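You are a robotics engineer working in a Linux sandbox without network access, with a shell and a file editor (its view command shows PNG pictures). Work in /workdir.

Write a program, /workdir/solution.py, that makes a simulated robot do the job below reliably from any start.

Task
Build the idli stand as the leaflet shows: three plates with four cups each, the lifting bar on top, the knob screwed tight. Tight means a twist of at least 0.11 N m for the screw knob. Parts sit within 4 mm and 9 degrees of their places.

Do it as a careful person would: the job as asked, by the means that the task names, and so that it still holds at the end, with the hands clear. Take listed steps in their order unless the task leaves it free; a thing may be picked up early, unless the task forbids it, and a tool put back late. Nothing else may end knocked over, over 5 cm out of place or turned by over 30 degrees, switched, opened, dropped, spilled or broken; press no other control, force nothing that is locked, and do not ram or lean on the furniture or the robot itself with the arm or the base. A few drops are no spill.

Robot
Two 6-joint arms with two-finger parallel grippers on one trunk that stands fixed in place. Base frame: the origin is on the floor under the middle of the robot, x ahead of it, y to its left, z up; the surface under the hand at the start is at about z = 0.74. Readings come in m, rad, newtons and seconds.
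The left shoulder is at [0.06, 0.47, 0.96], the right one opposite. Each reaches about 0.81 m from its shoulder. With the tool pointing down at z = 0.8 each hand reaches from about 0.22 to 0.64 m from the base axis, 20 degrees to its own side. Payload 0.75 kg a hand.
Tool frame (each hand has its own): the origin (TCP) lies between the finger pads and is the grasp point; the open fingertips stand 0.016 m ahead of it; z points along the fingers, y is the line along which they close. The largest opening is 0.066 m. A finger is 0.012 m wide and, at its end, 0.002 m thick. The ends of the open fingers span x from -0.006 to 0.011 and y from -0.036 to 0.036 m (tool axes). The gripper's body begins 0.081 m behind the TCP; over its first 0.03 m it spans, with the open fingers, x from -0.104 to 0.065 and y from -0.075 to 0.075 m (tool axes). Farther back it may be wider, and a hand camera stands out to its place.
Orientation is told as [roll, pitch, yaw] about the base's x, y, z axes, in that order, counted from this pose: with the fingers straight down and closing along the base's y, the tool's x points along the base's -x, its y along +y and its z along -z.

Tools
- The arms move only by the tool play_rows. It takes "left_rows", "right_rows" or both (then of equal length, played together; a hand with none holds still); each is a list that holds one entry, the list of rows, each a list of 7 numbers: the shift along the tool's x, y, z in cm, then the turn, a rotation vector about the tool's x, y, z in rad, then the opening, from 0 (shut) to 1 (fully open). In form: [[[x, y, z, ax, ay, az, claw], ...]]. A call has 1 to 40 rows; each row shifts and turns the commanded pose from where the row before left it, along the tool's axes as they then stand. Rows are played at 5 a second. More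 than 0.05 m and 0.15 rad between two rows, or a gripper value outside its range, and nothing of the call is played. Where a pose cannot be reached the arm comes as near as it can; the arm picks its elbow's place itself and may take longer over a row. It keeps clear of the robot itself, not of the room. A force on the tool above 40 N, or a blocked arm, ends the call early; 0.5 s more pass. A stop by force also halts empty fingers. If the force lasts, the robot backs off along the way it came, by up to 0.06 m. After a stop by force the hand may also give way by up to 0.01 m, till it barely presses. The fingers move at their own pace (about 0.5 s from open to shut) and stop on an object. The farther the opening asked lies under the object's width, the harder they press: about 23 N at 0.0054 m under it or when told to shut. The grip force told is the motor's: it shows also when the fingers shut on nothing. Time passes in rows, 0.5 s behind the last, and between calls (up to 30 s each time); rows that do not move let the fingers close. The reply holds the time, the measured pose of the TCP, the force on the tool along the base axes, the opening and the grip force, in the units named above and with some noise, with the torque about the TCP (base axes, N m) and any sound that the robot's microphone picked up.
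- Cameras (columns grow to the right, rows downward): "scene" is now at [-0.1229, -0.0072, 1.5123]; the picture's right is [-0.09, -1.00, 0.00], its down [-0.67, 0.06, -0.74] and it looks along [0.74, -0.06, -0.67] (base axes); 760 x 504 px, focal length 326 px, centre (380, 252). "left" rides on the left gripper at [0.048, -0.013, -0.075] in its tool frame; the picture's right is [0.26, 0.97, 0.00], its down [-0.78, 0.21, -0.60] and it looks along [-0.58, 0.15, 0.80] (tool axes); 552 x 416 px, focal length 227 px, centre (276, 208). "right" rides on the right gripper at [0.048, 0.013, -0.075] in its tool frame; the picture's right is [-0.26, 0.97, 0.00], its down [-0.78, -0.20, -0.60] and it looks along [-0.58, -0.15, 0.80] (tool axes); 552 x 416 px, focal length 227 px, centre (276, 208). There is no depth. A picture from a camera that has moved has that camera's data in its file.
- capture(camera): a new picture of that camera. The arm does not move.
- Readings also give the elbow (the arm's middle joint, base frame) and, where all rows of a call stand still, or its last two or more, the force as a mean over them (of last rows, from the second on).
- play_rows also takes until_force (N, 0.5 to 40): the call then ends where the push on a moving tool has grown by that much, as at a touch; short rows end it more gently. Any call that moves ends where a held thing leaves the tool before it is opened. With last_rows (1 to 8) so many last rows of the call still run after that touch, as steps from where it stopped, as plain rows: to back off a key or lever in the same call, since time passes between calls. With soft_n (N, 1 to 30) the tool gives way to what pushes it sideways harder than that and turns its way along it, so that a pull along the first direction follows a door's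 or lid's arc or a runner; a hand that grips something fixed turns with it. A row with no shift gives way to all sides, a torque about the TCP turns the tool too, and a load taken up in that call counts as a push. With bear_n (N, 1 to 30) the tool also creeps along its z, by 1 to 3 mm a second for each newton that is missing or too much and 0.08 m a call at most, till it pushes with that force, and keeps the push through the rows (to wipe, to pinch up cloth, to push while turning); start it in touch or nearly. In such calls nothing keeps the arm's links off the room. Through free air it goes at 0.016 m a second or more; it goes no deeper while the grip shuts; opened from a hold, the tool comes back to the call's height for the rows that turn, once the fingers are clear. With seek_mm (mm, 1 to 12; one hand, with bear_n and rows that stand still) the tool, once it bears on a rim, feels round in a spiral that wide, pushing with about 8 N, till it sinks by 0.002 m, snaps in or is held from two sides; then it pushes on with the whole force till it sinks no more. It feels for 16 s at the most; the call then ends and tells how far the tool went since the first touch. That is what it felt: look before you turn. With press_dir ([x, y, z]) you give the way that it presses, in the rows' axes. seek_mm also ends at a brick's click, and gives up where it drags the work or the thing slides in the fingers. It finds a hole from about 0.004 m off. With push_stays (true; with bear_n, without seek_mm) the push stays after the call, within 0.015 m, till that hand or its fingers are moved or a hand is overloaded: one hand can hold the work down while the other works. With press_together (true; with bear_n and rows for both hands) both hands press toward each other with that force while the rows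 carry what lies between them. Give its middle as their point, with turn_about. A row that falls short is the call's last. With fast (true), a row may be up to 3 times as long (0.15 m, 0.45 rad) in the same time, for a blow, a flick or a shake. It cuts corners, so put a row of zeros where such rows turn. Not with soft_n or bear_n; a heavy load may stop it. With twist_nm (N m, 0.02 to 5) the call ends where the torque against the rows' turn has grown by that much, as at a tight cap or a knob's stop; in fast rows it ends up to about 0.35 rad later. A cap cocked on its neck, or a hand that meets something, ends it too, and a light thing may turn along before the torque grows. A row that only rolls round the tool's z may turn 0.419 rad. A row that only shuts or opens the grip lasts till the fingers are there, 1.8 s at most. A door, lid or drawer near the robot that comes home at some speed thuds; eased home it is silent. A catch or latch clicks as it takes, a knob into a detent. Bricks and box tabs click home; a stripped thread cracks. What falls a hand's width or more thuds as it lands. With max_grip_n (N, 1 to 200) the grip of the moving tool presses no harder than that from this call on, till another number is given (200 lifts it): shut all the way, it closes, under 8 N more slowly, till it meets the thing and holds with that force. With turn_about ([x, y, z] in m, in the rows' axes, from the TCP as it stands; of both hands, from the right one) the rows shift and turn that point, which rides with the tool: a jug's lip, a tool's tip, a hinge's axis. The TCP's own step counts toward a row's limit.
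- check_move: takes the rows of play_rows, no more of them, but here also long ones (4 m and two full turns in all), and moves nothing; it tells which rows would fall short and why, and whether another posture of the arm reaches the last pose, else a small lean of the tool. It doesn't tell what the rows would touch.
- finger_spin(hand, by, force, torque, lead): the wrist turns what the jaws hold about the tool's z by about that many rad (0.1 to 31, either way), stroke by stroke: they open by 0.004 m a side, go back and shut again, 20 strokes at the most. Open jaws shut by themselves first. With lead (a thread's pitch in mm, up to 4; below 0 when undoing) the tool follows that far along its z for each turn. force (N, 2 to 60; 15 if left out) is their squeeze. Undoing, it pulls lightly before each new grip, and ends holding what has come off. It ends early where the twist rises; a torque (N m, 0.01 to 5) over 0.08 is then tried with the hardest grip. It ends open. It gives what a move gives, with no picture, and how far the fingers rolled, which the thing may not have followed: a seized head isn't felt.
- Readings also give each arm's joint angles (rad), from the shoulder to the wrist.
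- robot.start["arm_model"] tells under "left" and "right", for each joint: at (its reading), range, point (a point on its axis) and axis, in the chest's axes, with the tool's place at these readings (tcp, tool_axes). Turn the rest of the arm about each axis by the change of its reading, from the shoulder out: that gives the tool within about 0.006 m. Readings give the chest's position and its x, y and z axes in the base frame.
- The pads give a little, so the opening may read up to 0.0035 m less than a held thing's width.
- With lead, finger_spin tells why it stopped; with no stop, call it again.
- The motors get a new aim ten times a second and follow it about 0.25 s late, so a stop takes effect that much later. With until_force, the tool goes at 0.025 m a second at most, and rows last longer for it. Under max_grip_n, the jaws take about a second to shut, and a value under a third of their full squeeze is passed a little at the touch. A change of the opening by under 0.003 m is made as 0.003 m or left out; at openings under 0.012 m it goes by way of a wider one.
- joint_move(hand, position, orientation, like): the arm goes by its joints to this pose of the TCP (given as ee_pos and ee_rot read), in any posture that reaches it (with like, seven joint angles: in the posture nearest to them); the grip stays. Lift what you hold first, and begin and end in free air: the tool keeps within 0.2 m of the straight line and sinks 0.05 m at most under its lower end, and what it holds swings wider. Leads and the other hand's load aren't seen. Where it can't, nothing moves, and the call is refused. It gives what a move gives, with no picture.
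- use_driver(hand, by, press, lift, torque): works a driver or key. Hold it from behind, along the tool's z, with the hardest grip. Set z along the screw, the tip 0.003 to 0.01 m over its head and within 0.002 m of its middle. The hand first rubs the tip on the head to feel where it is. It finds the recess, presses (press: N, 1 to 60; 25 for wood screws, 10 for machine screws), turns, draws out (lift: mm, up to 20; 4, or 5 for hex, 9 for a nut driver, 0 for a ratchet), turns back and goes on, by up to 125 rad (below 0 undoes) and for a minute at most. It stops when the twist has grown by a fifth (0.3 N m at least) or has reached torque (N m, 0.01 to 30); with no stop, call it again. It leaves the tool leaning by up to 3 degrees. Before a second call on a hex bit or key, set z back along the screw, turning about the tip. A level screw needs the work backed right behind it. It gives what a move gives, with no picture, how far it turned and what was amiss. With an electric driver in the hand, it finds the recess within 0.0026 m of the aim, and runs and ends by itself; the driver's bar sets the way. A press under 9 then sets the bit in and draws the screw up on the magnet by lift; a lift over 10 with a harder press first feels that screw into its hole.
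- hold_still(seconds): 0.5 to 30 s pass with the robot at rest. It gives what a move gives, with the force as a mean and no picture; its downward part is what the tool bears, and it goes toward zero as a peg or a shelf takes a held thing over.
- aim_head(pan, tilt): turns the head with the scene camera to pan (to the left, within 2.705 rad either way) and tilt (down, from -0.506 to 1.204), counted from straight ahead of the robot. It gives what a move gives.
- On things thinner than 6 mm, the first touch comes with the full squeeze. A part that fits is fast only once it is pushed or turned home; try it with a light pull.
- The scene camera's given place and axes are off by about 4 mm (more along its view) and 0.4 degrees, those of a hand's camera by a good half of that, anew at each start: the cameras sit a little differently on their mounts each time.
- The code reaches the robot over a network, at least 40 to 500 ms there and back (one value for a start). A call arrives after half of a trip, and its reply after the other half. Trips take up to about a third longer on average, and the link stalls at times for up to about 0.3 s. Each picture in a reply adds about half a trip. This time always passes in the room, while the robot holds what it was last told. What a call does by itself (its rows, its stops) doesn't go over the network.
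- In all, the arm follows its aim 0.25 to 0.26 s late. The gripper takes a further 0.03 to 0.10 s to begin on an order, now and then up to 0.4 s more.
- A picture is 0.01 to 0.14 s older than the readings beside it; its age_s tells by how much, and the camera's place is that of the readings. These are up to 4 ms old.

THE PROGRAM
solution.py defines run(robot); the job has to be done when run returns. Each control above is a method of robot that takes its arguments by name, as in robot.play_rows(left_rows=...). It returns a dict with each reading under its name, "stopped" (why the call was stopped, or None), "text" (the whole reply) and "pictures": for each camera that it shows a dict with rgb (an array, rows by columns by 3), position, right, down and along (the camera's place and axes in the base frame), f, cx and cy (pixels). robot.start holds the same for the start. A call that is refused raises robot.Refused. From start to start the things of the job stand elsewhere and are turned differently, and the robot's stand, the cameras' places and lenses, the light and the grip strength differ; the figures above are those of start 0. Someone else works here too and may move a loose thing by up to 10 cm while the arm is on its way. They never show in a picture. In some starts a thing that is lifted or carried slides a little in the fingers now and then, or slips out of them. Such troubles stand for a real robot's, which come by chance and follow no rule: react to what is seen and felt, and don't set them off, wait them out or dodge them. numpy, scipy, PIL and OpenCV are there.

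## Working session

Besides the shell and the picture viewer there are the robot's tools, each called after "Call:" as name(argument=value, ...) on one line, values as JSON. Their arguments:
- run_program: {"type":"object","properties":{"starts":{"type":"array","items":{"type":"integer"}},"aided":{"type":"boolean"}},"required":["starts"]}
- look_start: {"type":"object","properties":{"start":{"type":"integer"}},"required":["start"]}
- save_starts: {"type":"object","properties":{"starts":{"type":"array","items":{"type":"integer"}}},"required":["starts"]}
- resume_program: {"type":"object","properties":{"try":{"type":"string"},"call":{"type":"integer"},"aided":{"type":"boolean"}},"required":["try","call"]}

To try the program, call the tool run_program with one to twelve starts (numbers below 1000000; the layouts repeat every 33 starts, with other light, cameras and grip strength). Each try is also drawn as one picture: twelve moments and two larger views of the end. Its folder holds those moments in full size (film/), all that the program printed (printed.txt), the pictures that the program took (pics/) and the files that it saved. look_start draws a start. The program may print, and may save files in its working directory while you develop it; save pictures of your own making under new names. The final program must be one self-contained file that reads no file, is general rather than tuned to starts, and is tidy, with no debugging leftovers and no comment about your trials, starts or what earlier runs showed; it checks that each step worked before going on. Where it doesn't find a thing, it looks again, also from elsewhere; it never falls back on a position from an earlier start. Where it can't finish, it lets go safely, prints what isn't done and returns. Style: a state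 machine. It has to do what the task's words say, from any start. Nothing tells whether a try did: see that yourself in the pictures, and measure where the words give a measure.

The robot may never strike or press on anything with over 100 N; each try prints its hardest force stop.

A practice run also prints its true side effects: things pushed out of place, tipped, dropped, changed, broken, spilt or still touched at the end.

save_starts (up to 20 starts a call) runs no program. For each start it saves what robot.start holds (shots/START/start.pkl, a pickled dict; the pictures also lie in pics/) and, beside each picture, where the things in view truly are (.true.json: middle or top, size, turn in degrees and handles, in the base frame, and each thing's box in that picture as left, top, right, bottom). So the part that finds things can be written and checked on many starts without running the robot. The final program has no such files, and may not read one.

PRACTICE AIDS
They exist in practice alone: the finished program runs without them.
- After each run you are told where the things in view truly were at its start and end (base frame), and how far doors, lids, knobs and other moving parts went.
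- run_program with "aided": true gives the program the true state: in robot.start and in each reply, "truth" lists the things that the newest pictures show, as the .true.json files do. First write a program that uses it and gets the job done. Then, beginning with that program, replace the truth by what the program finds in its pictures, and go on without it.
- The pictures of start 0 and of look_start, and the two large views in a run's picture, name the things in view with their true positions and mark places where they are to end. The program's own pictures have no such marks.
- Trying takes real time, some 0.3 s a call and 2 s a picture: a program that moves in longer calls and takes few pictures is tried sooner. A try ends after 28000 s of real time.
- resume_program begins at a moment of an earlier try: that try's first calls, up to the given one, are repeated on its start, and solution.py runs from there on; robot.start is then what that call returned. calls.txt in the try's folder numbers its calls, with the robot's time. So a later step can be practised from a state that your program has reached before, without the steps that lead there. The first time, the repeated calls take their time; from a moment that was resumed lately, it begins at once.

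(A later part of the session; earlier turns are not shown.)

Call:
run_program(starts=[70,71,72,73,74,75,77,78,87,93], aided=true)

```text
start 70: the program ran to its end; ended at 1219 s after 460 calls; force stops 0; side effects: none; picture: runs/033_start70/film.png
truly, at the start (base frame, m): idli stand middle [0.417, 0.012, 0.841], turned 171.0 degrees; idli plate middle [0.567, 0.402, 0.774], turned 99.0 degrees; idli cup middle [0.308, -0.151, 0.765], turned -89.0 degrees; idli cup middle [0.28, -0.236, 0.765], turned -163.0 degrees; idli cup middle [0.484, -0.23, 0.765], turned -176.0 degrees; idli cup middle [0.388, -0.15, 0.765], turned -89.0 degrees; idli plate middle [0.523, 0.204, 0.774], turned -79.0 degrees; idli cup middle [0.376, -0.313, 0.765], turned 168.0 degrees; idli cup middle [0.469, -0.404, 0.756], turned 79.0 degrees; idli cup middle [0.468, -0.149, 0.765], turned -89.0 degrees; idli cup middle [0.352, -0.407, 0.756], turned -14.0 degrees; idli plate middle [0.351, 0.376, 0.774], turned -68.0 degrees; idli cup middle [0.47, -0.313, 0.765], turned -89.0 degrees; idli cup middle [0.586, -0.144, 0.765], turned 170.0 degrees; idli cup middle [0.615, -0.221, 0.756], turned 102.0 degrees; idli cup middle [0.706, -0.299, 0.756], turned -169.0 degrees
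truly, at the end (base frame, m): idli stand middle [0.318, 0.024, 0.841], turned 152.0 degrees; idli plate middle [0.567, 0.402, 0.774], turned 99.0 degrees; idli cup middle [0.308, -0.151, 0.765], turned -89.0 degrees; idli cup middle [0.28, -0.236, 0.765], turned -163.0 degrees; idli cup middle [0.484, -0.23, 0.765], turned -176.0 degrees; idli cup middle [0.388, -0.15, 0.765], turned -89.0 degrees; idli plate middle [0.523, 0.204, 0.774], turned -79.0 degrees; idli cup middle [0.376, -0.313, 0.765], turned 168.0 degrees; idli cup middle [0.469, -0.404, 0.756], turned 79.0 degrees; idli cup middle [0.468, -0.149, 0.765], turned -89.0 degrees; idli cup middle [0.352, -0.407, 0.756], turned -14.0 degrees; idli plate middle [0.351, 0.376, 0.774], turned -68.0 degrees; idli cup middle [0.47, -0.313, 0.765], turned -89.0 degrees; idli cup middle [0.586, -0.144, 0.765], turned 170.0 degrees; idli cup middle [0.615, -0.221, 0.756], turned 102.0 degrees; idli cup middle [0.706, -0.299, 0.756], turned -169.0 degrees
ok 13 194; ok 14 193; ok 13 194; ok 12 193; 219 carry: the left arm finds no free way
220 carry: the left arm finds no free way
ok 124 193; ok 52 193; 386 carry: the left arm finds no free way
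387 carry: the left arm finds no free way
ok 92 193; END drill done
seated 1 tight False troubles 4 real 1434 cpu 221

start 71: the program ran to its end; ended at 1703 s after 611 calls; force stops 0; side effects: none; picture: runs/033_start71/film.png
truly, at the start (base frame, m): idli stand middle [0.475, -0.048, 0.841], turned -159.0 degrees; idli plate middle [0.608, 0.359, 0.774], turned -93.0 degrees; idli cup middle [0.337, -0.191, 0.765], turned 12.0 degrees; idli cup middle [0.3, -0.298, 0.761], turned 112.0 degrees; idli cup middle [0.446, -0.455, 0.756], turned 4.0 degrees; idli cup middle [0.447, -0.198, 0.765], turned -90.0 degrees; idli plate middle [0.573, 0.154, 0.774], turned -79.0 degrees; idli cup middle [0.349, -0.389, 0.765], turned 5.0 degrees; idli cup middle [0.447, -0.362, 0.765], turned -90.0 degrees; idli cup middle [0.527, -0.198, 0.765], turned -90.0 degrees; idli cup middle [0.54, -0.306, 0.765], turned -2.0 degrees; idli plate middle [0.401, 0.326, 0.774], turned -68.0 degrees; idli cup middle [0.53, -0.388, 0.765], turned 96.0 degrees; idli cup middle [0.663, -0.103, 0.756], turned 29.0 degrees; idli cup middle [0.643, -0.271, 0.765], turned 1.0 degrees; idli cup middle [0.621, -0.402, 0.765], turned -120.0 degrees
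truly, at the end (base frame, m): idli stand middle [0.379, -0.041, 0.841], turned -129.0 degrees; idli plate middle [0.608, 0.359, 0.774], turned -93.0 degrees; idli cup middle [0.337, -0.191, 0.765], turned 12.0 degrees; idli cup middle [0.3, -0.298, 0.761], turned 112.0 degrees; idli cup middle [0.446, -0.455, 0.756], turned 4.0 degrees; idli cup middle [0.371, 0.178, 0.765], turned -4.0 degrees; idli plate middle [0.573, 0.154, 0.774], turned -79.0 degrees; idli cup middle [0.349, -0.389, 0.765], turned 5.0 degrees; idli cup middle [0.447, -0.362, 0.765], turned -90.0 degrees; idli cup middle [0.533, -0.194, 0.765], turned -96.0 degrees; idli cup middle [0.541, -0.307, 0.765], turned -2.0 degrees; idli plate middle [0.401, 0.326, 0.774], turned -68.0 degrees; idli cup middle [0.53, -0.388, 0.765], turned 96.0 degrees; idli cup middle [0.663, -0.103, 0.756], turned 29.0 degrees; idli cup middle [0.643, -0.271, 0.765], turned 1.0 degrees; idli cup middle [0.621, -0.402, 0.765], turned -120.0 degrees
ok 32 193; ok 13 193; ok 5 194; 163 fetch: the left arm was stopped on its way
182 carry: the right arm finds no free way
183 carry: the right arm finds no free way
ok 46 193; ok 13 193; ok 78 192; 368 carry: the left arm finds no free way
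384 carry: the right arm finds no free way
385 carry: the right arm finds no free way
408 carry: the right arm was stopped on its way
468 carry: the knob is not held as it was
469 carry: the left arm finds no free way
553 carry: the right arm finds no free way
554 carry: the right arm finds no free way
ok 239 192; END drill done
seated 1 tight False troubles 11 real 1916 cpu 290

start 72: the program ran to its end; ended at 914 s after 367 calls; force stops 0; side effects: none; picture: runs/033_start72/film.png
truly, at the start (base frame, m): idli stand middle [0.577, -0.035, 0.841], turned 7.0 degrees; idli plate middle [0.656, 0.416, 0.773], turned 6.0 degrees; idli cup middle [0.386, -0.204, 0.765], turned 161.0 degrees; idli cup middle [0.393, -0.283, 0.765], turned -75.0 degrees; idli cup middle [0.378, -0.439, 0.756], turned -33.0 degrees; idli cup middle [0.497, -0.198, 0.765], turned -90.0 degrees; idli plate middle [0.623, 0.154, 0.774], turned -79.0 degrees; idli cup middle [0.512, -0.335, 0.765], turned 5.0 degrees; idli cup middle [0.501, -0.448, 0.756], turned 121.0 degrees; idli cup middle [0.586, -0.452, 0.756], turned -164.0 degrees; idli cup middle [0.574, -0.244, 0.765], turned -147.0 degrees; idli plate middle [0.461, 0.354, 0.774], turned 169.0 degrees; idli cup middle [0.577, -0.362, 0.765], turned -90.0 degrees; idli cup middle [0.613, -0.161, 0.765], turned -15.0 degrees; idli cup middle [0.757, -0.299, 0.756], turned -155.0 degrees; idli cup middle [0.669, -0.358, 0.765], turned -117.0 degrees
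truly, at the end (base frame, m): idli stand middle [0.39, -0.036, 0.841], turned 55.0 degrees; idli plate middle [0.656, 0.416, 0.773], turned 6.0 degrees; idli cup middle [0.386, -0.204, 0.765], turned 161.0 degrees; idli cup middle [0.393, -0.283, 0.765], turned -75.0 degrees; idli cup middle [0.378, -0.439, 0.756], turned -33.0 degrees; idli cup middle [0.497, -0.198, 0.765], turned -90.0 degrees; idli plate middle [0.623, 0.154, 0.774], turned -79.0 degrees; idli cup middle [0.512, -0.335, 0.765], turned 5.0 degrees; idli cup middle [0.501, -0.448, 0.756], turned 121.0 degrees; idli cup middle [0.586, -0.452, 0.756], turned -164.0 degrees; idli cup middle [0.574, -0.244, 0.765], turned -147.0 degrees; idli plate middle [0.461, 0.354, 0.774], turned 169.0 degrees; idli cup middle [0.577, -0.362, 0.765], turned -90.0 degrees; idli cup middle [0.613, -0.161, 0.765], turned -15.0 degrees; idli cup middle [0.757, -0.299, 0.756], turned -155.0 degrees; idli cup middle [0.669, -0.358, 0.765], turned -117.0 degrees
52 fetch: the right arm cannot reach
ok 21 192; ok 13 193; ok 13 194; ok 15 193; ok 21 192; 287 thread: the bore does not find the post
ok 87 191; 334 carry: the knob is not held as it was
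ok 34 192; END drill done
seated 1 tight False troubles 3 real 1109 cpu 98

start 73: the program ran to its end; ended at 925 s after 420 calls; force stops 0; side effects: none; picture: runs/033_start73/film.png
truly, at the start (base frame, m): idli stand middle [0.409, -0.086, 0.841], turned -81.0 degrees; idli plate middle [0.575, 0.294, 0.774], turned -178.0 degrees; idli cup middle [0.316, -0.263, 0.765], turned -91.0 degrees; idli cup middle [0.453, -0.49, 0.756], turned -50.0 degrees; idli cup middle [0.295, -0.462, 0.765], turned -16.0 degrees; idli cup middle [0.396, -0.264, 0.765], turned -91.0 degrees; idli plate middle [0.526, 0.099, 0.774], turned -81.0 degrees; idli cup middle [0.395, -0.346, 0.765], turned -91.0 degrees; idli cup middle [0.394, -0.428, 0.765], turned -91.0 degrees; idli cup middle [0.486, -0.258, 0.765], turned -89.0 degrees; idli cup middle [0.294, -0.348, 0.765], turned 152.0 degrees; idli plate middle [0.361, 0.277, 0.774], turned -70.0 degrees; idli cup middle [0.477, -0.367, 0.765], turned -141.0 degrees; idli cup middle [0.59, -0.135, 0.756], turned 109.0 degrees; idli cup middle [0.565, -0.331, 0.765], turned 34.0 degrees; idli cup middle [0.56, -0.5, 0.756], turned -63.0 degrees
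truly, at the end (base frame, m): idli stand middle [0.346, -0.068, 0.841], turned -119.0 degrees; idli plate middle [0.575, 0.294, 0.774], turned -178.0 degrees; idli cup middle [0.316, -0.263, 0.765], turned -91.0 degrees; idli cup middle [0.453, -0.49, 0.756], turned -50.0 degrees; idli cup middle [0.295, -0.462, 0.765], turned -16.0 degrees; idli cup middle [0.396, -0.264, 0.765], turned -91.0 degrees; idli plate middle [0.526, 0.099, 0.774], turned -81.0 degrees; idli cup middle [0.395, -0.346, 0.765], turned -91.0 degrees; idli cup middle [0.394, -0.428, 0.765], turned -91.0 degrees; idli cup middle [0.486, -0.258, 0.765], turned -89.0 degrees; idli cup middle [0.294, -0.348, 0.765], turned 152.0 degrees; idli plate middle [0.361, 0.277, 0.774], turned -70.0 degrees; idli cup middle [0.477, -0.367, 0.765], turned -141.0 degrees; idli cup middle [0.59, -0.135, 0.756], turned 109.0 degrees; idli cup middle [0.565, -0.331, 0.765], turned 34.0 degrees; idli cup middle [0.56, -0.5, 0.756], turned -63.0 degrees
ok 13 193; ok 14 193; 128 carry: the knob is not held as it was
ok 36 194; 175 carry: the knob is not held as it was
ok 46 194; ok 33 192; 278 carry: the knob is not held as it was
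ok 37 193; 385 thread: the bore does not find the post
ok 95 193; END drill done
seated 1 tight False troubles 4 real 1179 cpu 103

start 74: the program ran to its end; ended at 1144 s after 453 calls; force stops 0; side effects: none; picture: runs/033_start74/film.png
truly, at the start (base frame, m): idli stand middle [0.432, 0.006, 0.841], turned -92.0 degrees; idli plate middle [0.529, 0.362, 0.774], turned -95.0 degrees; idli cup middle [0.462, -0.305, 0.765], turned -5.0 degrees; idli cup middle [0.317, -0.23, 0.765], turned -90.0 degrees; idli cup middle [0.294, -0.321, 0.765], turned 33.0 degrees; idli cup middle [0.397, -0.148, 0.765], turned -90.0 degrees; idli plate middle [0.515, 0.19, 0.774], turned -84.0 degrees; idli cup middle [0.397, -0.23, 0.765], turned -90.0 degrees; idli cup middle [0.397, -0.312, 0.765], turned -90.0 degrees; idli cup middle [0.477, -0.148, 0.765], turned -90.0 degrees; idli cup middle [0.477, -0.23, 0.765], turned -90.0 degrees; idli plate middle [0.358, 0.376, 0.774], turned -73.0 degrees; idli cup middle [0.345, -0.407, 0.756], turned 149.0 degrees; idli cup middle [0.565, -0.055, 0.756], turned -145.0 degrees; idli cup middle [0.57, -0.25, 0.765], turned 139.0 degrees; idli cup middle [0.571, -0.391, 0.756], turned -6.0 degrees
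truly, at the end (base frame, m): idli stand middle [0.339, 0.01, 0.841], turned -122.0 degrees; idli plate middle [0.529, 0.362, 0.774], turned -95.0 degrees; idli cup middle [0.462, -0.305, 0.765], turned -5.0 degrees; idli cup middle [0.317, -0.23, 0.765], turned -90.0 degrees; idli cup middle [0.294, -0.321, 0.765], turned 33.0 degrees; idli cup middle [0.397, -0.148, 0.765], turned -90.0 degrees; idli plate middle [0.515, 0.19, 0.774], turned -84.0 degrees; idli cup middle [0.397, -0.23, 0.765], turned -90.0 degrees; idli cup middle [0.397, -0.312, 0.765], turned -90.0 degrees; idli cup middle [0.477, -0.148, 0.765], turned -90.0 degrees; idli cup middle [0.477, -0.23, 0.765], turned -90.0 degrees; idli plate middle [0.358, 0.376, 0.774], turned -73.0 degrees; idli cup middle [0.345, -0.407, 0.756], turned 149.0 degrees; idli cup middle [0.565, -0.055, 0.756], turned -145.0 degrees; idli cup middle [0.57, -0.25, 0.765], turned 139.0 degrees; idli cup middle [0.571, -0.391, 0.756], turned -6.0 degrees
ok 29 194; 130 fetch: the left arm was stopped on its way
ok 44 194; ok 13 194; ok 14 194; 233 carry: the right arm finds no free way
234 carry: the right arm finds no free way
257 carry: the right arm finds no free way
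258 carry: the right arm finds no free way
280 carry: the right arm finds no free way
281 carry: the right arm finds no free way
305 carry: the right arm finds no free way
306 carry: the right arm finds no free way
330 carry: the right arm finds no free way
331 carry: the right arm finds no free way
ok 169 194; ok 13 194; 414 carry: the knob is not held as it was
ok 13 193; END drill done
seated 1 tight False troubles 12 real 1382 cpu 208

start 75: the program ran to its end; ended at 880 s after 369 calls; force stops 0; side effects: none; picture: runs/033_start75/film.png
truly, at the start (base frame, m): idli stand middle [0.521, -0.046, 0.841], turned 86.0 degrees; idli plate middle [0.637, 0.381, 0.774], turned 160.0 degrees; idli cup middle [0.447, -0.321, 0.765], turned -39.0 degrees; idli cup middle [0.302, -0.193, 0.761], turned -99.0 degrees; idli cup middle [0.367, -0.362, 0.765], turned -90.0 degrees; idli cup middle [0.449, -0.216, 0.765], turned 132.0 degrees; idli plate middle [0.581, 0.147, 0.774], turned -79.0 degrees; idli cup middle [0.339, -0.446, 0.756], turned -44.0 degrees; idli cup middle [0.523, -0.446, 0.756], turned -180.0 degrees; idli cup middle [0.555, -0.195, 0.765], turned 175.0 degrees; idli cup middle [0.534, -0.287, 0.765], turned -105.0 degrees; idli plate middle [0.409, 0.319, 0.774], turned -68.0 degrees; idli cup middle [0.303, -0.29, 0.761], turned -14.0 degrees; idli cup middle [0.635, -0.199, 0.765], turned -11.0 degrees; idli cup middle [0.607, -0.28, 0.765], turned -90.0 degrees; idli cup middle [0.671, -0.445, 0.756], turned 100.0 degrees
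truly, at the end (base frame, m): idli stand middle [0.385, -0.039, 0.841], turned 52.0 degrees; idli plate middle [0.637, 0.381, 0.774], turned 160.0 degrees; idli cup middle [0.447, -0.321, 0.765], turned -39.0 degrees; idli cup middle [0.302, -0.193, 0.761], turned -99.0 degrees; idli cup middle [0.367, -0.362, 0.765], turned -90.0 degrees; idli cup middle [0.449, -0.216, 0.765], turned 132.0 degrees; idli plate middle [0.581, 0.147, 0.774], turned -79.0 degrees; idli cup middle [0.339, -0.446, 0.756], turned -44.0 degrees; idli cup middle [0.523, -0.446, 0.756], turned -180.0 degrees; idli cup middle [0.555, -0.195, 0.765], turned 175.0 degrees; idli cup middle [0.534, -0.287, 0.765], turned -105.0 degrees; idli plate middle [0.409, 0.319, 0.774], turned -68.0 degrees; idli cup middle [0.303, -0.29, 0.761], turned -14.0 degrees; idli cup middle [0.635, -0.199, 0.765], turned -11.0 degrees; idli cup middle [0.607, -0.28, 0.765], turned -90.0 degrees; idli cup middle [0.671, -0.445, 0.756], turned 100.0 degrees
ok 13 193; 111 carry: the knob is not held as it was
ok 35 193; ok 26 192; ok 15 193; 221 carry: the stand is not where it was
ok 43 193; ok 57 193; ok 31 192; END drill done
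seated 1 tight False troubles 2 real 1115 cpu 101

start 77: the program ran to its end; ended at 1065 s after 427 calls; force stops 0; side effects: none; picture: runs/033_start77/film.png
truly, at the start (base frame, m): idli stand middle [0.412, 0.013, 0.841], turned -103.0 degrees; idli plate middle [0.523, 0.376, 0.774], turned -90.0 degrees; idli cup middle [0.317, -0.148, 0.765], turned -90.0 degrees; idli cup middle [0.366, -0.387, 0.756], turned 58.0 degrees; idli cup middle [0.278, -0.33, 0.765], turned 16.0 degrees; idli cup middle [0.397, -0.148, 0.765], turned -90.0 degrees; idli plate middle [0.523, 0.204, 0.774], turned -79.0 degrees; idli cup middle [0.404, -0.267, 0.765], turned -119.0 degrees; idli cup middle [0.446, -0.408, 0.756], turned -148.0 degrees; idli cup middle [0.477, -0.148, 0.765], turned -90.0 degrees; idli cup middle [0.477, -0.23, 0.765], turned -90.0 degrees; idli plate middle [0.325, 0.358, 0.774], turned 100.0 degrees; idli cup middle [0.293, -0.233, 0.765], turned -150.0 degrees; idli cup middle [0.587, -0.129, 0.765], turned 171.0 degrees; idli cup middle [0.624, -0.216, 0.761], turned -49.0 degrees; idli cup middle [0.588, -0.382, 0.761], turned -160.0 degrees
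truly, at the end (base frame, m): idli stand middle [0.327, 0.003, 0.841], turned -121.0 degrees; idli plate middle [0.523, 0.378, 0.774], turned -90.0 degrees; idli cup middle [0.317, -0.148, 0.765], turned -90.0 degrees; idli cup middle [0.366, -0.387, 0.756], turned 58.0 degrees; idli cup middle [0.278, -0.33, 0.765], turned 16.0 degrees; idli cup middle [0.397, -0.148, 0.765], turned -90.0 degrees; idli plate middle [0.523, 0.206, 0.774], turned -79.0 degrees; idli cup middle [0.404, -0.267, 0.765], turned -119.0 degrees; idli cup middle [0.446, -0.408, 0.756], turned -148.0 degrees; idli cup middle [0.477, -0.148, 0.765], turned -90.0 degrees; idli cup middle [0.477, -0.23, 0.765], turned -90.0 degrees; idli plate middle [0.325, 0.36, 0.774], turned 100.0 degrees; idli cup middle [0.293, -0.233, 0.765], turned -150.0 degrees; idli cup middle [0.587, -0.129, 0.765], turned 171.0 degrees; idli cup middle [0.624, -0.216, 0.761], turned -49.0 degrees; idli cup middle [0.588, -0.382, 0.761], turned -160.0 degrees
ok 47 193; ok 51 193; ok 13 193; ok 13 192; ok 16 193; ok 14 192; 324 fetch: the knob has shifted
353 carry: the left arm finds no free way
354 carry: the left arm finds no free way
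ok 111 192; END drill done
seated 1 tight False troubles 3 real 1317 cpu 189

start 78: the program ran to its end; ended at 828 s after 318 calls; force stops 0; side effects: none; picture: runs/033_start78/film.png
truly, at the start (base frame, m): idli stand middle [0.445, 0.013, 0.841], turned -83.0 degrees; idli plate middle [0.523, 0.376, 0.774], turned -90.0 degrees; idli cup middle [0.317, -0.148, 0.765], turned -90.0 degrees; idli cup middle [0.317, -0.23, 0.765], turned -90.0 degrees; idli cup middle [0.342, -0.312, 0.765], turned 111.0 degrees; idli cup middle [0.447, -0.315, 0.765], turned 99.0 degrees; idli plate middle [0.523, 0.204, 0.774], turned -79.0 degrees; idli cup middle [0.397, -0.23, 0.765], turned -90.0 degrees; idli cup middle [0.319, -0.409, 0.756], turned -19.0 degrees; idli cup middle [0.477, -0.148, 0.765], turned -90.0 degrees; idli cup middle [0.477, -0.23, 0.765], turned -90.0 degrees; idli plate middle [0.351, 0.376, 0.774], turned -68.0 degrees; idli cup middle [0.454, -0.4, 0.756], turned -98.0 degrees; idli cup middle [0.547, -0.193, 0.765], turned 92.0 degrees; idli cup middle [0.662, -0.234, 0.756], turned -70.0 degrees; idli cup middle [0.55, -0.267, 0.765], turned 97.0 degrees
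truly, at the end (base frame, m): idli stand middle [0.319, 0.014, 0.841], turned -117.0 degrees; idli plate middle [0.523, 0.376, 0.774], turned -90.0 degrees; idli cup middle [0.317, -0.148, 0.765], turned -90.0 degrees; idli cup middle [0.317, -0.23, 0.765], turned -90.0 degrees; idli cup middle [0.342, -0.312, 0.765], turned 111.0 degrees; idli cup middle [0.447, -0.315, 0.765], turned 99.0 degrees; idli plate middle [0.523, 0.204, 0.774], turned -79.0 degrees; idli cup middle [0.397, -0.23, 0.765], turned -90.0 degrees; idli cup middle [0.319, -0.409, 0.756], turned -19.0 degrees; idli cup middle [0.477, -0.148, 0.765], turned -90.0 degrees; idli cup middle [0.477, -0.23, 0.765], turned -90.0 degrees; idli plate middle [0.351, 0.376, 0.774], turned -68.0 degrees; idli cup middle [0.454, -0.4, 0.756], turned -98.0 degrees; idli cup middle [0.547, -0.193, 0.765], turned 92.0 degrees; idli cup middle [0.662, -0.234, 0.756], turned -70.0 degrees; idli cup middle [0.55, -0.267, 0.765], turned 97.0 degrees
ok 12 193; ok 13 193; ok 14 193; ok 12 193; ok 13 193; ok 16 193; 243 carry: the left arm finds no free way
244 carry: the left arm finds no free way
ok 96 193; END drill done
seated 1 tight False troubles 2 real 1021 cpu 110

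start 87: the program ran to its end; ended at 1091 s after 445 calls; force stops 0; side effects: none; picture: runs/033_start87/film.png
truly, at the start (base frame, m): idli stand middle [0.429, -0.046, 0.841], turned 117.0 degrees; idli plate middle [0.657, 0.354, 0.774], turned 94.0 degrees; idli cup middle [0.367, -0.198, 0.765], turned -90.0 degrees; idli cup middle [0.328, -0.281, 0.765], turned 7.0 degrees; idli cup middle [0.367, -0.362, 0.765], turned -90.0 degrees; idli cup middle [0.447, -0.198, 0.765], turned -90.0 degrees; idli plate middle [0.6, 0.149, 0.774], turned -175.0 degrees; idli cup middle [0.441, -0.272, 0.765], turned -51.0 degrees; idli cup middle [0.502, -0.442, 0.756], turned -100.0 degrees; idli cup middle [0.527, -0.198, 0.765], turned -90.0 degrees; idli cup middle [0.389, -0.45, 0.756], turned -21.0 degrees; idli plate middle [0.401, 0.326, 0.774], turned -68.0 degrees; idli cup middle [0.487, -0.357, 0.765], turned 106.0 degrees; idli cup middle [0.66, -0.142, 0.756], turned -101.0 degrees; idli cup middle [0.687, -0.282, 0.756], turned 61.0 degrees; idli cup middle [0.743, -0.369, 0.756], turned -162.0 degrees
truly, at the end (base frame, m): idli stand middle [0.38, -0.052, 0.841], turned 144.0 degrees; idli plate middle [0.657, 0.354, 0.774], turned 94.0 degrees; idli cup middle [0.367, -0.198, 0.765], turned -90.0 degrees; idli cup middle [0.328, -0.281, 0.765], turned 7.0 degrees; idli cup middle [0.367, -0.362, 0.765], turned -90.0 degrees; idli cup middle [0.447, -0.198, 0.765], turned -90.0 degrees; idli plate middle [0.6, 0.149, 0.774], turned -175.0 degrees; idli cup middle [0.441, -0.272, 0.765], turned -51.0 degrees; idli cup middle [0.502, -0.442, 0.756], turned -100.0 degrees; idli cup middle [0.527, -0.198, 0.765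], turned -90.0 degrees; idli cup middle [0.389, -0.45, 0.756], turned -21.0 degrees; idli plate middle [0.401, 0.326, 0.774], turned -68.0 degrees; idli cup middle [0.487, -0.357, 0.765], turned 106.0 degrees; idli cup middle [0.66, -0.142, 0.756], turned -101.0 degrees; idli cup middle [0.687, -0.282, 0.756], turned 61.0 degrees; idli cup middle [0.743, -0.369, 0.756], turned -162.0 degrees
ok 14 193; ok 13 193; ok 12 193; ok 14 192; ok 14 193; 311 thread: the bore does not find the post
ok 105 193; 391 thread: the knob is not held as it was
ok 87 194; END drill done
seated 1 tight False troubles 2 real 1340 cpu 123

start 93: the program ran to its end; ended at 1248 s after 523 calls; force stops 0; side effects: none; picture: runs/033_start93/film.png
truly, at the start (base frame, m): idli stand middle [0.566, 0.001, 0.841], turned -88.0 degrees; idli plate middle [0.613, 0.374, 0.774], turned -90.0 degrees; idli cup middle [0.357, -0.176, 0.761], turned 110.0 degrees; idli cup middle [0.417, -0.23, 0.765], turned -90.0 degrees; idli cup middle [0.448, -0.405, 0.756], turned 113.0 degrees; idli cup middle [0.497, -0.148, 0.765], turned -90.0 degrees; idli plate middle [0.613, 0.202, 0.774], turned -79.0 degrees; idli cup middle [0.507, -0.291, 0.765], turned -143.0 degrees; idli cup middle [0.41, -0.311, 0.765], turned -165.0 degrees; idli cup middle [0.577, -0.148, 0.765], turned -90.0 degrees; idli cup middle [0.593, -0.241, 0.765], turned 54.0 degrees; idli plate middle [0.405, 0.444, 0.774], turned 98.0 degrees; idli cup middle [0.535, -0.405, 0.756], turned -62.0 degrees; idli cup middle [0.696, -0.12, 0.765], turned -107.0 degrees; idli cup middle [0.723, -0.216, 0.761], turned -90.0 degrees; idli cup middle [0.614, -0.35, 0.765], turned 167.0 degrees
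truly, at the end (base frame, m): idli stand middle [0.385, -0.01, 0.841], turned -120.0 degrees; idli plate middle [0.614, 0.374, 0.774], turned -90.0 degrees; idli cup middle [0.357, -0.176, 0.761], turned 110.0 degrees; idli cup middle [0.417, -0.23, 0.765], turned -90.0 degrees; idli cup middle [0.448, -0.405, 0.756], turned 113.0 degrees; idli cup middle [0.497, -0.148, 0.765], turned -90.0 degrees; idli plate middle [0.613, 0.202, 0.774], turned -79.0 degrees; idli cup middle [0.507, -0.291, 0.765], turned -143.0 degrees; idli cup middle [0.41, -0.311, 0.765], turned -165.0 degrees; idli cup middle [0.577, -0.148, 0.765], turned -90.0 degrees; idli cup middle [0.593, -0.241, 0.765], turned 54.0 degrees; idli plate middle [0.405, 0.444, 0.774], turned 98.0 degrees; idli cup middle [0.535, -0.405, 0.756], turned -62.0 degrees; idli cup middle [0.696, -0.12, 0.765], turned -107.0 degrees; idli cup middle [0.723, -0.216, 0.761], turned -90.0 degrees; idli cup middle [0.614, -0.35, 0.765], turned 167.0 degrees
ok 14 194; 151 thread: the knob is not held as it was
ok 62 194; ok 12 194; ok 12 194; 246 carry: the stand is not where it was
282 thread: the knob is not held as it was
283 carry: the left arm finds no free way
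ok 80 194; 379 thread: the knob is not held as it was
415 thread: the knob is not held as it was
ok 118 193; 460 carry: the left arm was stopped on its way
488 carry: the knob is not held as it was
ok 37 195; END drill done
seated 1 tight False troubles 8 real 1523 cpu 150
```

```bash
cd /workdir && for s in 70 71 74 77 78; do echo "== $s"; grep -v "move\|   look" runs/033_start$s/log.txt | grep -B4 "no free way" | cut -c1-170 | head -16; done; grep -c "ease_off ->" runs/033_start*/log.txt; grep -h "verify" runs/033_start*/log.txt | grep -c RAISED
```

```text
== 70
 205    482 choose -> size_up cpu 0.0 
 213    509 size_up -> choose cpu 3.8 
 213    509 choose -> fetch cpu 15.0 K5 at [0.314 0.189 0.775] tilt 179 left lean 135 worth 2.3 seat None
 218    542 fetch -> carry cpu 0.4 gap 30.4 F [ 4.7 -3.6 -2.1]
 219    542 carry RAISED Trouble('the left arm finds no free way')
 219    542 recover -> carry cpu 0.0 
 220    542 carry RAISED Trouble('the left arm finds no free way')
--
 373    956 choose -> size_up cpu 0.0 
 379    973 size_up -> choose cpu 5.0 
 379    973 choose -> fetch cpu 11.3 K5 at [ 0.421 -0.02   0.767] tilt 178 left lean 135 worth 1.6 seat None
 385   1006 fetch -> carry cpu 0.5 gap 31.0 F [ 8.1 -5.3 -3.4]
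 386   1006 carry RAISED Trouble('the left arm finds no free way')
 386   1006 recover -> carry cpu 0.0 
 387   1006 carry RAISED Trouble('the left arm finds no free way')
== 71
 169    453 choose -> size_up cpu 0.0 
 175    471 size_up -> choose cpu 4.2 
 175    471 choose -> fetch cpu 0.9 K5 at [ 0.529 -0.093  0.739] tilt 1 right lean 40 worth 2.9 seat None
 181    492 fetch -> carry cpu 0.7 gap 31.3 F [ 1.   1.  -2.6]
 182    492 carry RAISED Trouble('the right arm finds no free way')
 182    492 recover -> carry cpu 0.0 
 183    492 carry RAISED Trouble('the right arm finds no free way')
--
 374    998 choose -> search cpu 0.0 
 377   1008 search -> choose cpu 1.7 
 377   1008 choose -> fetch cpu 1.8 K5 at [ 0.403 -0.105  0.738] tilt 9 right lean 40 worth 2.6 seat None
 382   1028 fetch -> carry cpu 0.7 gap 30.4 F [-0.7  0.2 -3.8]
 384   1028 carry RAISED Trouble('the right arm finds no free way')
 384   1028 recover -> carry cpu 0.0 
 385   1028 carry RAISED Trouble('the right arm finds no free way')
--
== 74
 221    517 choose -> size_up cpu 0.0 
 227    535 size_up -> choose cpu 4.7 
 227    535 choose -> fetch cpu 2.1 K5 at [ 0.386 -0.08   0.734] tilt 4 right lean 30 worth 0.4 seat None
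 232    554 fetch -> carry cpu 0.7 gap 30.5 F [ 1.5  0.8 -2.8]
 233    554 carry RAISED Trouble('the right arm finds no free way')
 233    554 recover -> carry cpu 0.0 
 234    554 carry RAISED Trouble('the right arm finds no free way')
--
 241    570 choose -> size_up cpu 0.0 
 248    592 size_up -> choose cpu 4.6 
 248    592 choose -> fetch cpu 1.3 K5 at [ 0.475 -0.391  0.734] tilt 12 right lean 30 worth 2.7 seat None
 256    621 fetch -> carry cpu 0.9 gap 31.3 F [ 4.2 -0.7 -4. ]
 257    621 carry RAISED Trouble('the right arm finds no free way')
 257    621 recover -> carry cpu 0.0 
 258    621 carry RAISED Trouble('the right arm finds no free way')
--
== 77
 340    815 choose -> size_up cpu 0.0 
 347    834 size_up -> choose cpu 3.6 
 347    834 choose -> fetch cpu 15.7 K5 at [0.329 0.18  0.775] tilt 178 left lean 135 worth 2.2 seat None
 352    866 fetch -> carry cpu 0.4 gap 31.0 F [ 3.8 -3.4 -2.8]
 353    866 carry RAISED Trouble('the left arm finds no free way')
 353    866 recover -> carry cpu 0.0 
 354    866 carry RAISED Trouble('the left arm finds no free way')
== 78
 227    538 choose -> size_up cpu 0.0 
 233    558 size_up -> choose cpu 6.9 
 233    558 choose -> fetch cpu 0.4 K5 at [ 0.401 -0.05   0.735] tilt 3 left lean 15 worth 2.9 seat 16
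 242    600 fetch -> carry cpu 2.2 gap 30.6 F [ 0.7  0.4 -2.7]
 243    600 carry RAISED Trouble('the left arm finds no free way')
 243    600 recover -> carry cpu 0.0 
 244    600 carry RAISED Trouble('the left arm finds no free way')
runs/033_start70/log.txt:7
runs/033_start71/log.txt:6
runs/033_start72/log.txt:7
runs/033_start73/log.txt:7
runs/033_start74/log.txt:7
runs/033_start75/log.txt:7
runs/033_start77/log.txt:7
runs/033_start78/log.txt:7
runs/033_start87/log.txt:7
runs/033_start93/log.txt:7
0
```

```bash
cd /workdir && for s in 72 73 87 93; do echo "== $s"; grep -v "move\|   look" runs/033_start$s/log.txt | grep -B3 -A3 "thread RAISED" | cut -c1-150 | head -30; done
```

```text
== 72
 230    593 fetch -> carry cpu 0.5 gap 31.1 F [-4.   8.  -2.6]
 235    606 recover -> carry cpu 0.0 
 239    616 carry -> thread cpu 1.7 gap 31.1 F [ 2.1 -6.2  1.5]
 287    697 thread RAISED Trouble('the bore does not find the post')
 288    699 recover -> carry cpu 0.0 
 291    708 carry -> set_down cpu 1.1 gap 30.3 F [-0.1  0.5  1.4]
 292    711 set_down -> let_go cpu 0.0 
== 73
 320    739 fetch -> carry cpu 0.5 gap 30.8 F [-6.3  8.  -3.3]
 325    749 recover -> carry cpu 0.0 
 330    760 carry -> thread cpu 1.9 gap 30.8 F [-2.1  2.4  0.2]
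 385    839 thread RAISED Trouble('the bore does not find the post')
 385    839 recover -> carry cpu 0.0 
 389    850 carry -> set_down cpu 1.1 gap 30.4 F [1.2 0.6 1.1]
 390    853 set_down -> let_go cpu 0.0 
== 87
 238    649 fetch -> carry cpu 0.5 gap 31.1 F [-5.4  7.5 -2.5]
 243    660 recover -> carry cpu 0.0 
 247    669 carry -> thread cpu 1.9 gap 30.9 F [ 2.1 -1.4  1.9]
 311    787 thread RAISED Trouble('the bore does not find the post')
 312    789 recover -> carry cpu 0.0 
 316    802 carry -> set_down cpu 1.2 gap 30.7 F [ 1.2 -0.8  1.5]
 317    806 set_down -> let_go cpu 0.0 
--
 353    903 fetch -> carry cpu 0.4 gap 30.4 F [ 0.1 -0.6 -2.5]
 358    914 recover -> carry cpu 0.0 
 362    924 carry -> thread cpu 2.2 gap 30.4 F [0.  0.5 2.2]
 391    976 thread RAISED Trouble('the knob is not held as it was')
 391    976 recover -> carry cpu 0.0 
 394    983 carry -> set_down cpu 1.2 gap 30.4 F [-1.2  0.8  0.9]
 395    988 set_down -> let_go cpu 0.0 
== 93
 116    326 fetch -> carry cpu 0.5 gap 31.3 F [ 0.3 -0.8 -3.4]
 122    342 recover -> carry cpu 0.0 
 126    352 carry -> thread cpu 1.1 gap 31.3 F [-3.   7.5 -2.3]
 151    389 thread RAISED Trouble('the knob is not held as it was')
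 151    389 recover -> carry cpu 0.0 
 154    397 carry -> set_down cpu 1.0 gap 31.3 F [-0.9  0.2  2. ]
 155    400 set_down -> let_go cpu 0.0 
--
 266    656 choose -> fetch cpu 0.3 K5 at [0.485 0.305 0.749] tilt 0 left lean 30 worth 3.6 seat 16
 273    682 fetch -> carry cpu 0.6 gap 31.1 F [-1.2 -0.9 -3.1]
 276    690 carry -> thread cpu 1.0 gap 31.0 F [-1.   3.  -1.8]
 282    697 thread RAISED Trouble('the knob is not held as it was')
 282    697 recover -> carry cpu 0.0 
 283    697 carry RAISED Trouble('the left arm finds no free way')
 283    697 recover -> carry cpu 0.0 
--
 328    800 fetch -> carry cpu 0.4 gap 31.3 F [-0.4 -0.8 -2.8]
 333    808 recover -> carry cpu 0.0 
 337    817 carry -> thread cpu 1.8 gap 31.1 F [ 6.  -3.7  0. ]
 379    877 thread RAISED Trouble('the knob is not held as it was')
 380    879 recover -> carry cpu 0.0 
 383    886 carry -> set_down cpu 1.1 gap 30.8 F [-1.8  0.9  2.4]
 384    889 set_down -> let_go cpu 0.0 
--
 394    920 choose -> fetch cpu 0.8 K5 at [0.479 0.303 0.749] tilt 0 left lean 20 worth 3.4 seat 16
 400    937 fetch -> carry cpu 0.5 gap 31.3 F [ 0.7 -0.8 -3.6]
 403    946 carry -> thread cpu 1.1 gap 31.3 F [ 5.9 -6.5  1.6]
 415    966 thread RAISED Trouble('the knob is not held as it was')
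 415    966 recover -> carry cpu 0.0 
 418    974 carry -> set_down cpu 1.0 gap 31.1 F [-0.5  0.6  1.6]
```

```bash
cd /workdir && awk '$1>=215 && $1<=256' runs/033_start72/log.txt | cut -c1-150; echo; awk '$1>=110 && $1<=151' runs/033_start93/log.txt | cut -c1-150
```

```text
 215    559       move l 0.005 miss [ 0.1 -0.4  2.2] [-0.3 -0.1  0.2] F [ 2.9 -8.1 -0.7]
 216    561       move l 0.004 miss [ 0.  -0.5  0.5] [-0.2  0.2 -0.1] F [-0.2  2.1 -0.8]
 217    563       move l 0.004 miss [1.1 0.7 0.1] [0.  0.1 0.2] F [-0.5  1.5  2.7]
 217    563 thread -> ease_off cpu 0.4 gap 31.1 F [-0.5  1.5  2.7]
 221    568 ease_off -> let_go cpu 0.0 
 223    573       move l 0.008 miss [ 1.3 -0.6 -0.9] [0.3 0.1 0.3] F [ 0.9 -0.8 -1.9]
 223    573 let_go -> verify cpu 0.0 
 224    573    look l K5:69/3.0
 224    573 verify -> choose cpu 0.2 miss 0.0 -2.3mm 0.0deg
 224    573 choose -> fetch cpu 0.4 K5 at [ 0.397 -0.045  0.932] tilt 0 left lean 30 worth 2.9 seat 16
 226    584       move l 0.035 miss [-0.4  0.8  5.4] [-0.8  0.1  0.2] F [ 1.7 -2.3 -0.8]
 227    584    look l S0:45/2.2 K5:70/2.2 C8:68/1.5
 228    589       move l 0.008 miss [-0.9  0.2 -2.8] [0.2 0.4 0.1] F [-0.5  1.3  2.9]
 230    593       move l 0.012 miss [-0.1  0.3 -1.2] [ 0.1  0.2 -0.3] F [-4.   8.  -2.6]
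 230    593 fetch -> carry cpu 0.5 gap 31.1 F [-4.   8.  -2.6]
 231    593    look l K5:47 C8:66 C7:73/1.4
 232    602       move l 0.022 miss [ 1.2 -1.4 -0.4] [ 0.  -0.2 -0.3] F [-4.9  2.9  2.8]
 233    602    look l K5:39/2.3
 235    606 recover -> carry cpu 0.0 
 236    606    look l K5:42/3.2
 237    616       move l 0.022 miss [-1.  -1.9 -2.2] [ 0.1  0.2 -0.2] F [ 2.1 -6.2  1.5]
 238    616    look l K5:63/3.6 B4:61/1.4 C7:73/1.3 C6:68/3.3 C17:63
 239    616 carry -> thread cpu 1.7 gap 31.1 F [ 2.1 -6.2  1.5]
 240    620       move l 0.005 miss [ 0.  -0.1 -0.9] [ 0.2  0.  -0.2] F [-0.4  0.6  0.3]
 241    622       move l 0.004 miss [ 3.9 -0.6  7.7] [-0.2 -1.  -0.2] F [ 1.1 -1.6 11. ]
 242    624       move l 0.006 miss [-1.1 -1.3  1.9] [-0.3 -0.1  0.1] F [-0.2  1.  -2.3]
 243    624    look l K5:74 B4:61 C7:72 C6:78/1.6
 244    626       move l 0.005 miss [-0.1 -0.2  0.6] [-0.3 -0.1  0.2] F [ 4.7 -9.6  0.7]
 245    628       move l 0.004 miss [-0.3  0.4 -1.6] [0.1 0.  0.1] F [-2.6  5.2 -1. ]
 246    630       move l 0.004 miss [ 1.2 -1.7  7.2] [-0.4 -0.8 -0.3] F [ 0.6 -3.   8.4]
 247    632       move l 0.006 miss [-0.3  0.5 -0.4] [-0.2 -0.4  0.2] F [-0.5  0.3 -3.6]
 248    632    look l s0?:36/4.5 K5:79 B4:63 C7:73 C6:74/1.3
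 249    634       move l 0.005 miss [1.  0.3 1.1] [-0.1 -0.2  0.2] F [-3.4  8.5 -1.3]
 250    636       move l 0.004 miss [ 0.2  0.1 -2.3] [ 0.2 -0.1 -0.1] F [ 0.9 -3.2  1.1]
 251    637       move l 0.004 miss [-0.3 -0.4  0.6] [-0.1 -0.  -0.1] F [ 3.2 -6.5 -0.4]
 252    640       move l 0.004 miss [ 1.3 -0.6  7. ] [-0.4 -0.6  0.1] F [-0.1 -2.4  5.4]
 253    642       move l 0.006 miss [-0.1 -0.3 -1.6] [ 0.2 -0.1  0.1] F [ 0.5 -2.4 -2.6]
 254    642    look l K5:79 B4:62 C7:66 C6:72/1.2
 255    644       move l 0.005 miss [ 0.8 -0.3  1.7] [ 0.1 -0.4  0. ] F [ 2.6 -7.8 -0.9]
 256    646       move l 0.004 miss [-0.8 -0.4 -0.6] [-0.2  0.   0.1] F [ 2.9 -8.  -0.1]

 110    313    look l S0:62/1.4 K5:71 C6:74
 110    313 verify -> choose cpu 0.3 miss 0.0 -0.3mm 0.0deg
 110    313 choose -> fetch cpu 0.1 K5 at [ 0.394 -0.03   0.934] tilt 0 left lean 30 worth 4.5 seat 16
 111    317       move l 0.035 miss [ 0.2  1.  -3.4] [ 0.6  0.3 -0.3] F [ 4.9 -5.9  1.5]
 112    317    look l S0:62 K5:71/3.6 c15?:46
 113    321       move l 0.008 miss [-1.3 -1.   2.6] [-0.3 -0.2  0.2] F [-1.   2.4  0.9]
 114    322       move l 0.004 miss [-0.3 -1.1 -0.1] [-0.2 -0.2 -0. ] F [-2.9  3.2  0. ]
 116    326       move l 0.012 miss [1.6 1.3 0.8] [0.1 0.  0.2] F [ 0.3 -0.8 -3.4]
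 116    326 fetch -> carry cpu 0.5 gap 31.3 F [ 0.3 -0.8 -3.4]
 117    326    look l S0:60/2.9 K5:85/1.8 c15?:48 C6:77/1.3
 119    339       move l 0.022 miss [ 0.1 -1.8  5.1] [-0.3  0.  -0.4] F [-10.7   4.4  12.5]
 120    339    look l P2:97 P3:79 K5:48/5.3
 122    342 recover -> carry cpu 0.0 
 123    342    look l P3:79 K5:42/4.7
 125    352       move l 0.022 miss [ 0.6  2.2 -1.8] [ 0.3 -0.1  0.6] F [-3.   7.5 -2.3]
 126    352    look l S0:78/2.4 K5:67 B4:70/1.4 C6:79 C11:72
 126    352 carry -> thread cpu 1.1 gap 31.3 F [-3.   7.5 -2.3]
 127    354       move l 0.005 miss [ 1.5  1.9 -1.2] [ 0.6 -0.1  0.5] F [ 4.7 -9.3  1.5]
 128    356       move l 0.004 miss [1.  1.  0.2] [ 0.1 -0.2  0.1] F [ 3.  -4.9 -0.8]
 129    357       move l 0.004 miss [ 0.7 -1.9  4.7] [-0.5 -0.3 -0.3] F [-3.6  7.2 -1.8]
 130    359       move l 0.004 miss [-1.2  1.2 -5.5] [0.5 0.1 0.1] F [-1.3  4.5  0.1]
 131    360       move l 0.004 miss [-0.3  0.5 -0.7] [ 0.1 -0.   0.4] F [ 0.7 -2.4 -2.4]
 132    362       move l 0.004 miss [ 4.2 -1.4  9.3] [-0.6 -1.3  0.2] F [-1.4 -0.4 10.4]
 133    364       move l 0.006 miss [0.1 2.1 0.8] [ 0.2 -0.1  0. ] F [ 0.1 -0.1 -3.1]
 134    364    look l S0:75/1.4 K5:75 B4:70 C6:79 C11:71
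 135    366       move l 0.005 miss [ 0.6 -0.1  2.1] [-0.4  0.2 -0.2] F [ 2.8 -4.5 -1.2]
 136    367       move l 0.004 miss [-0.6  0.8 -1.9] [ 0.4 -0.3  0. ] F [0.5 0.  2.1]
 137    369       move l 0.004 miss [-0.6  1.7 -4.8] [0.6 0.2 0.4] F [-3.5  7.8 -1.7]
 138    370       move l 0.004 miss [2.3 0.4 0.5] [ 0.2 -0.2 -0.1] F [ 1.5 -1.5 -2.8]
 139    372       move l 0.004 miss [ 0.3 -0.9  3.8] [-0.4 -0.2 -0.1] F [ 3.6 -7.5  0. ]
 140    373       move l 0.004 miss [-0.4 -0.9  0.5] [-0.3 -0.1 -0. ] F [-0.1 -1.6  1.2]
 141    375       move l 0.004 miss [ 2.4 -3.1  8.8] [-0.4 -1.3 -0.8] F [ 1.5 -5.6 14. ]
 142    377       move l 0.006 miss [-1.6  0.4  3.9] [-0.2  0.1  0.2] F [-1.   1.6 -2.8]
 143    377    look l S0:71 K5:81 B4:70 C6:82 C11:71
 144    380       move l 0.005 miss [ 0.5 -0.8  0.7] [-0.3 -0.1 -0. ] F [ 0.6 -1.   2.4]
 145    381       move l 0.004 miss [ 0.2  0.3 -2. ] [0.1 0.1 0. ] F [0.1 0.7 0.4]
 146    383       move l 0.004 miss [-0.2  1.1 -0.6] [ 0.3 -0.  -0. ] F [ 1.8 -2.  -2.4]
 147    384       move l 0.004 miss [-0.6 -1.6  0.9] [-0.3  0.1 -0.2] F [ 0.2 -0.5  0.4]
 148    385       move l 0.004 miss [ 0.1  0.1 -2.2] [ 0.5 -0.  -0.1] F [-2.6  4.7 -0.4]
 149    387       move l 0.004 miss [ 4.7 -0.9  6.7] [-0.1 -1.2 -0.1] F [ 3.9 -6.5 10.6]
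 150    389       move l 0.006 miss [-0.7  0.6 -3. ] [-0.  -0.2  0. ] F [ 0.7 -0.3 -3.2]
 151    389    look l S0:67/1.3 K5:56/3.7 B4:69 C6:83 C11:71
 151    389 thread RAISED Trouble('the knob is not held as it was')
 151    389 recover -> carry cpu 0.0 
```

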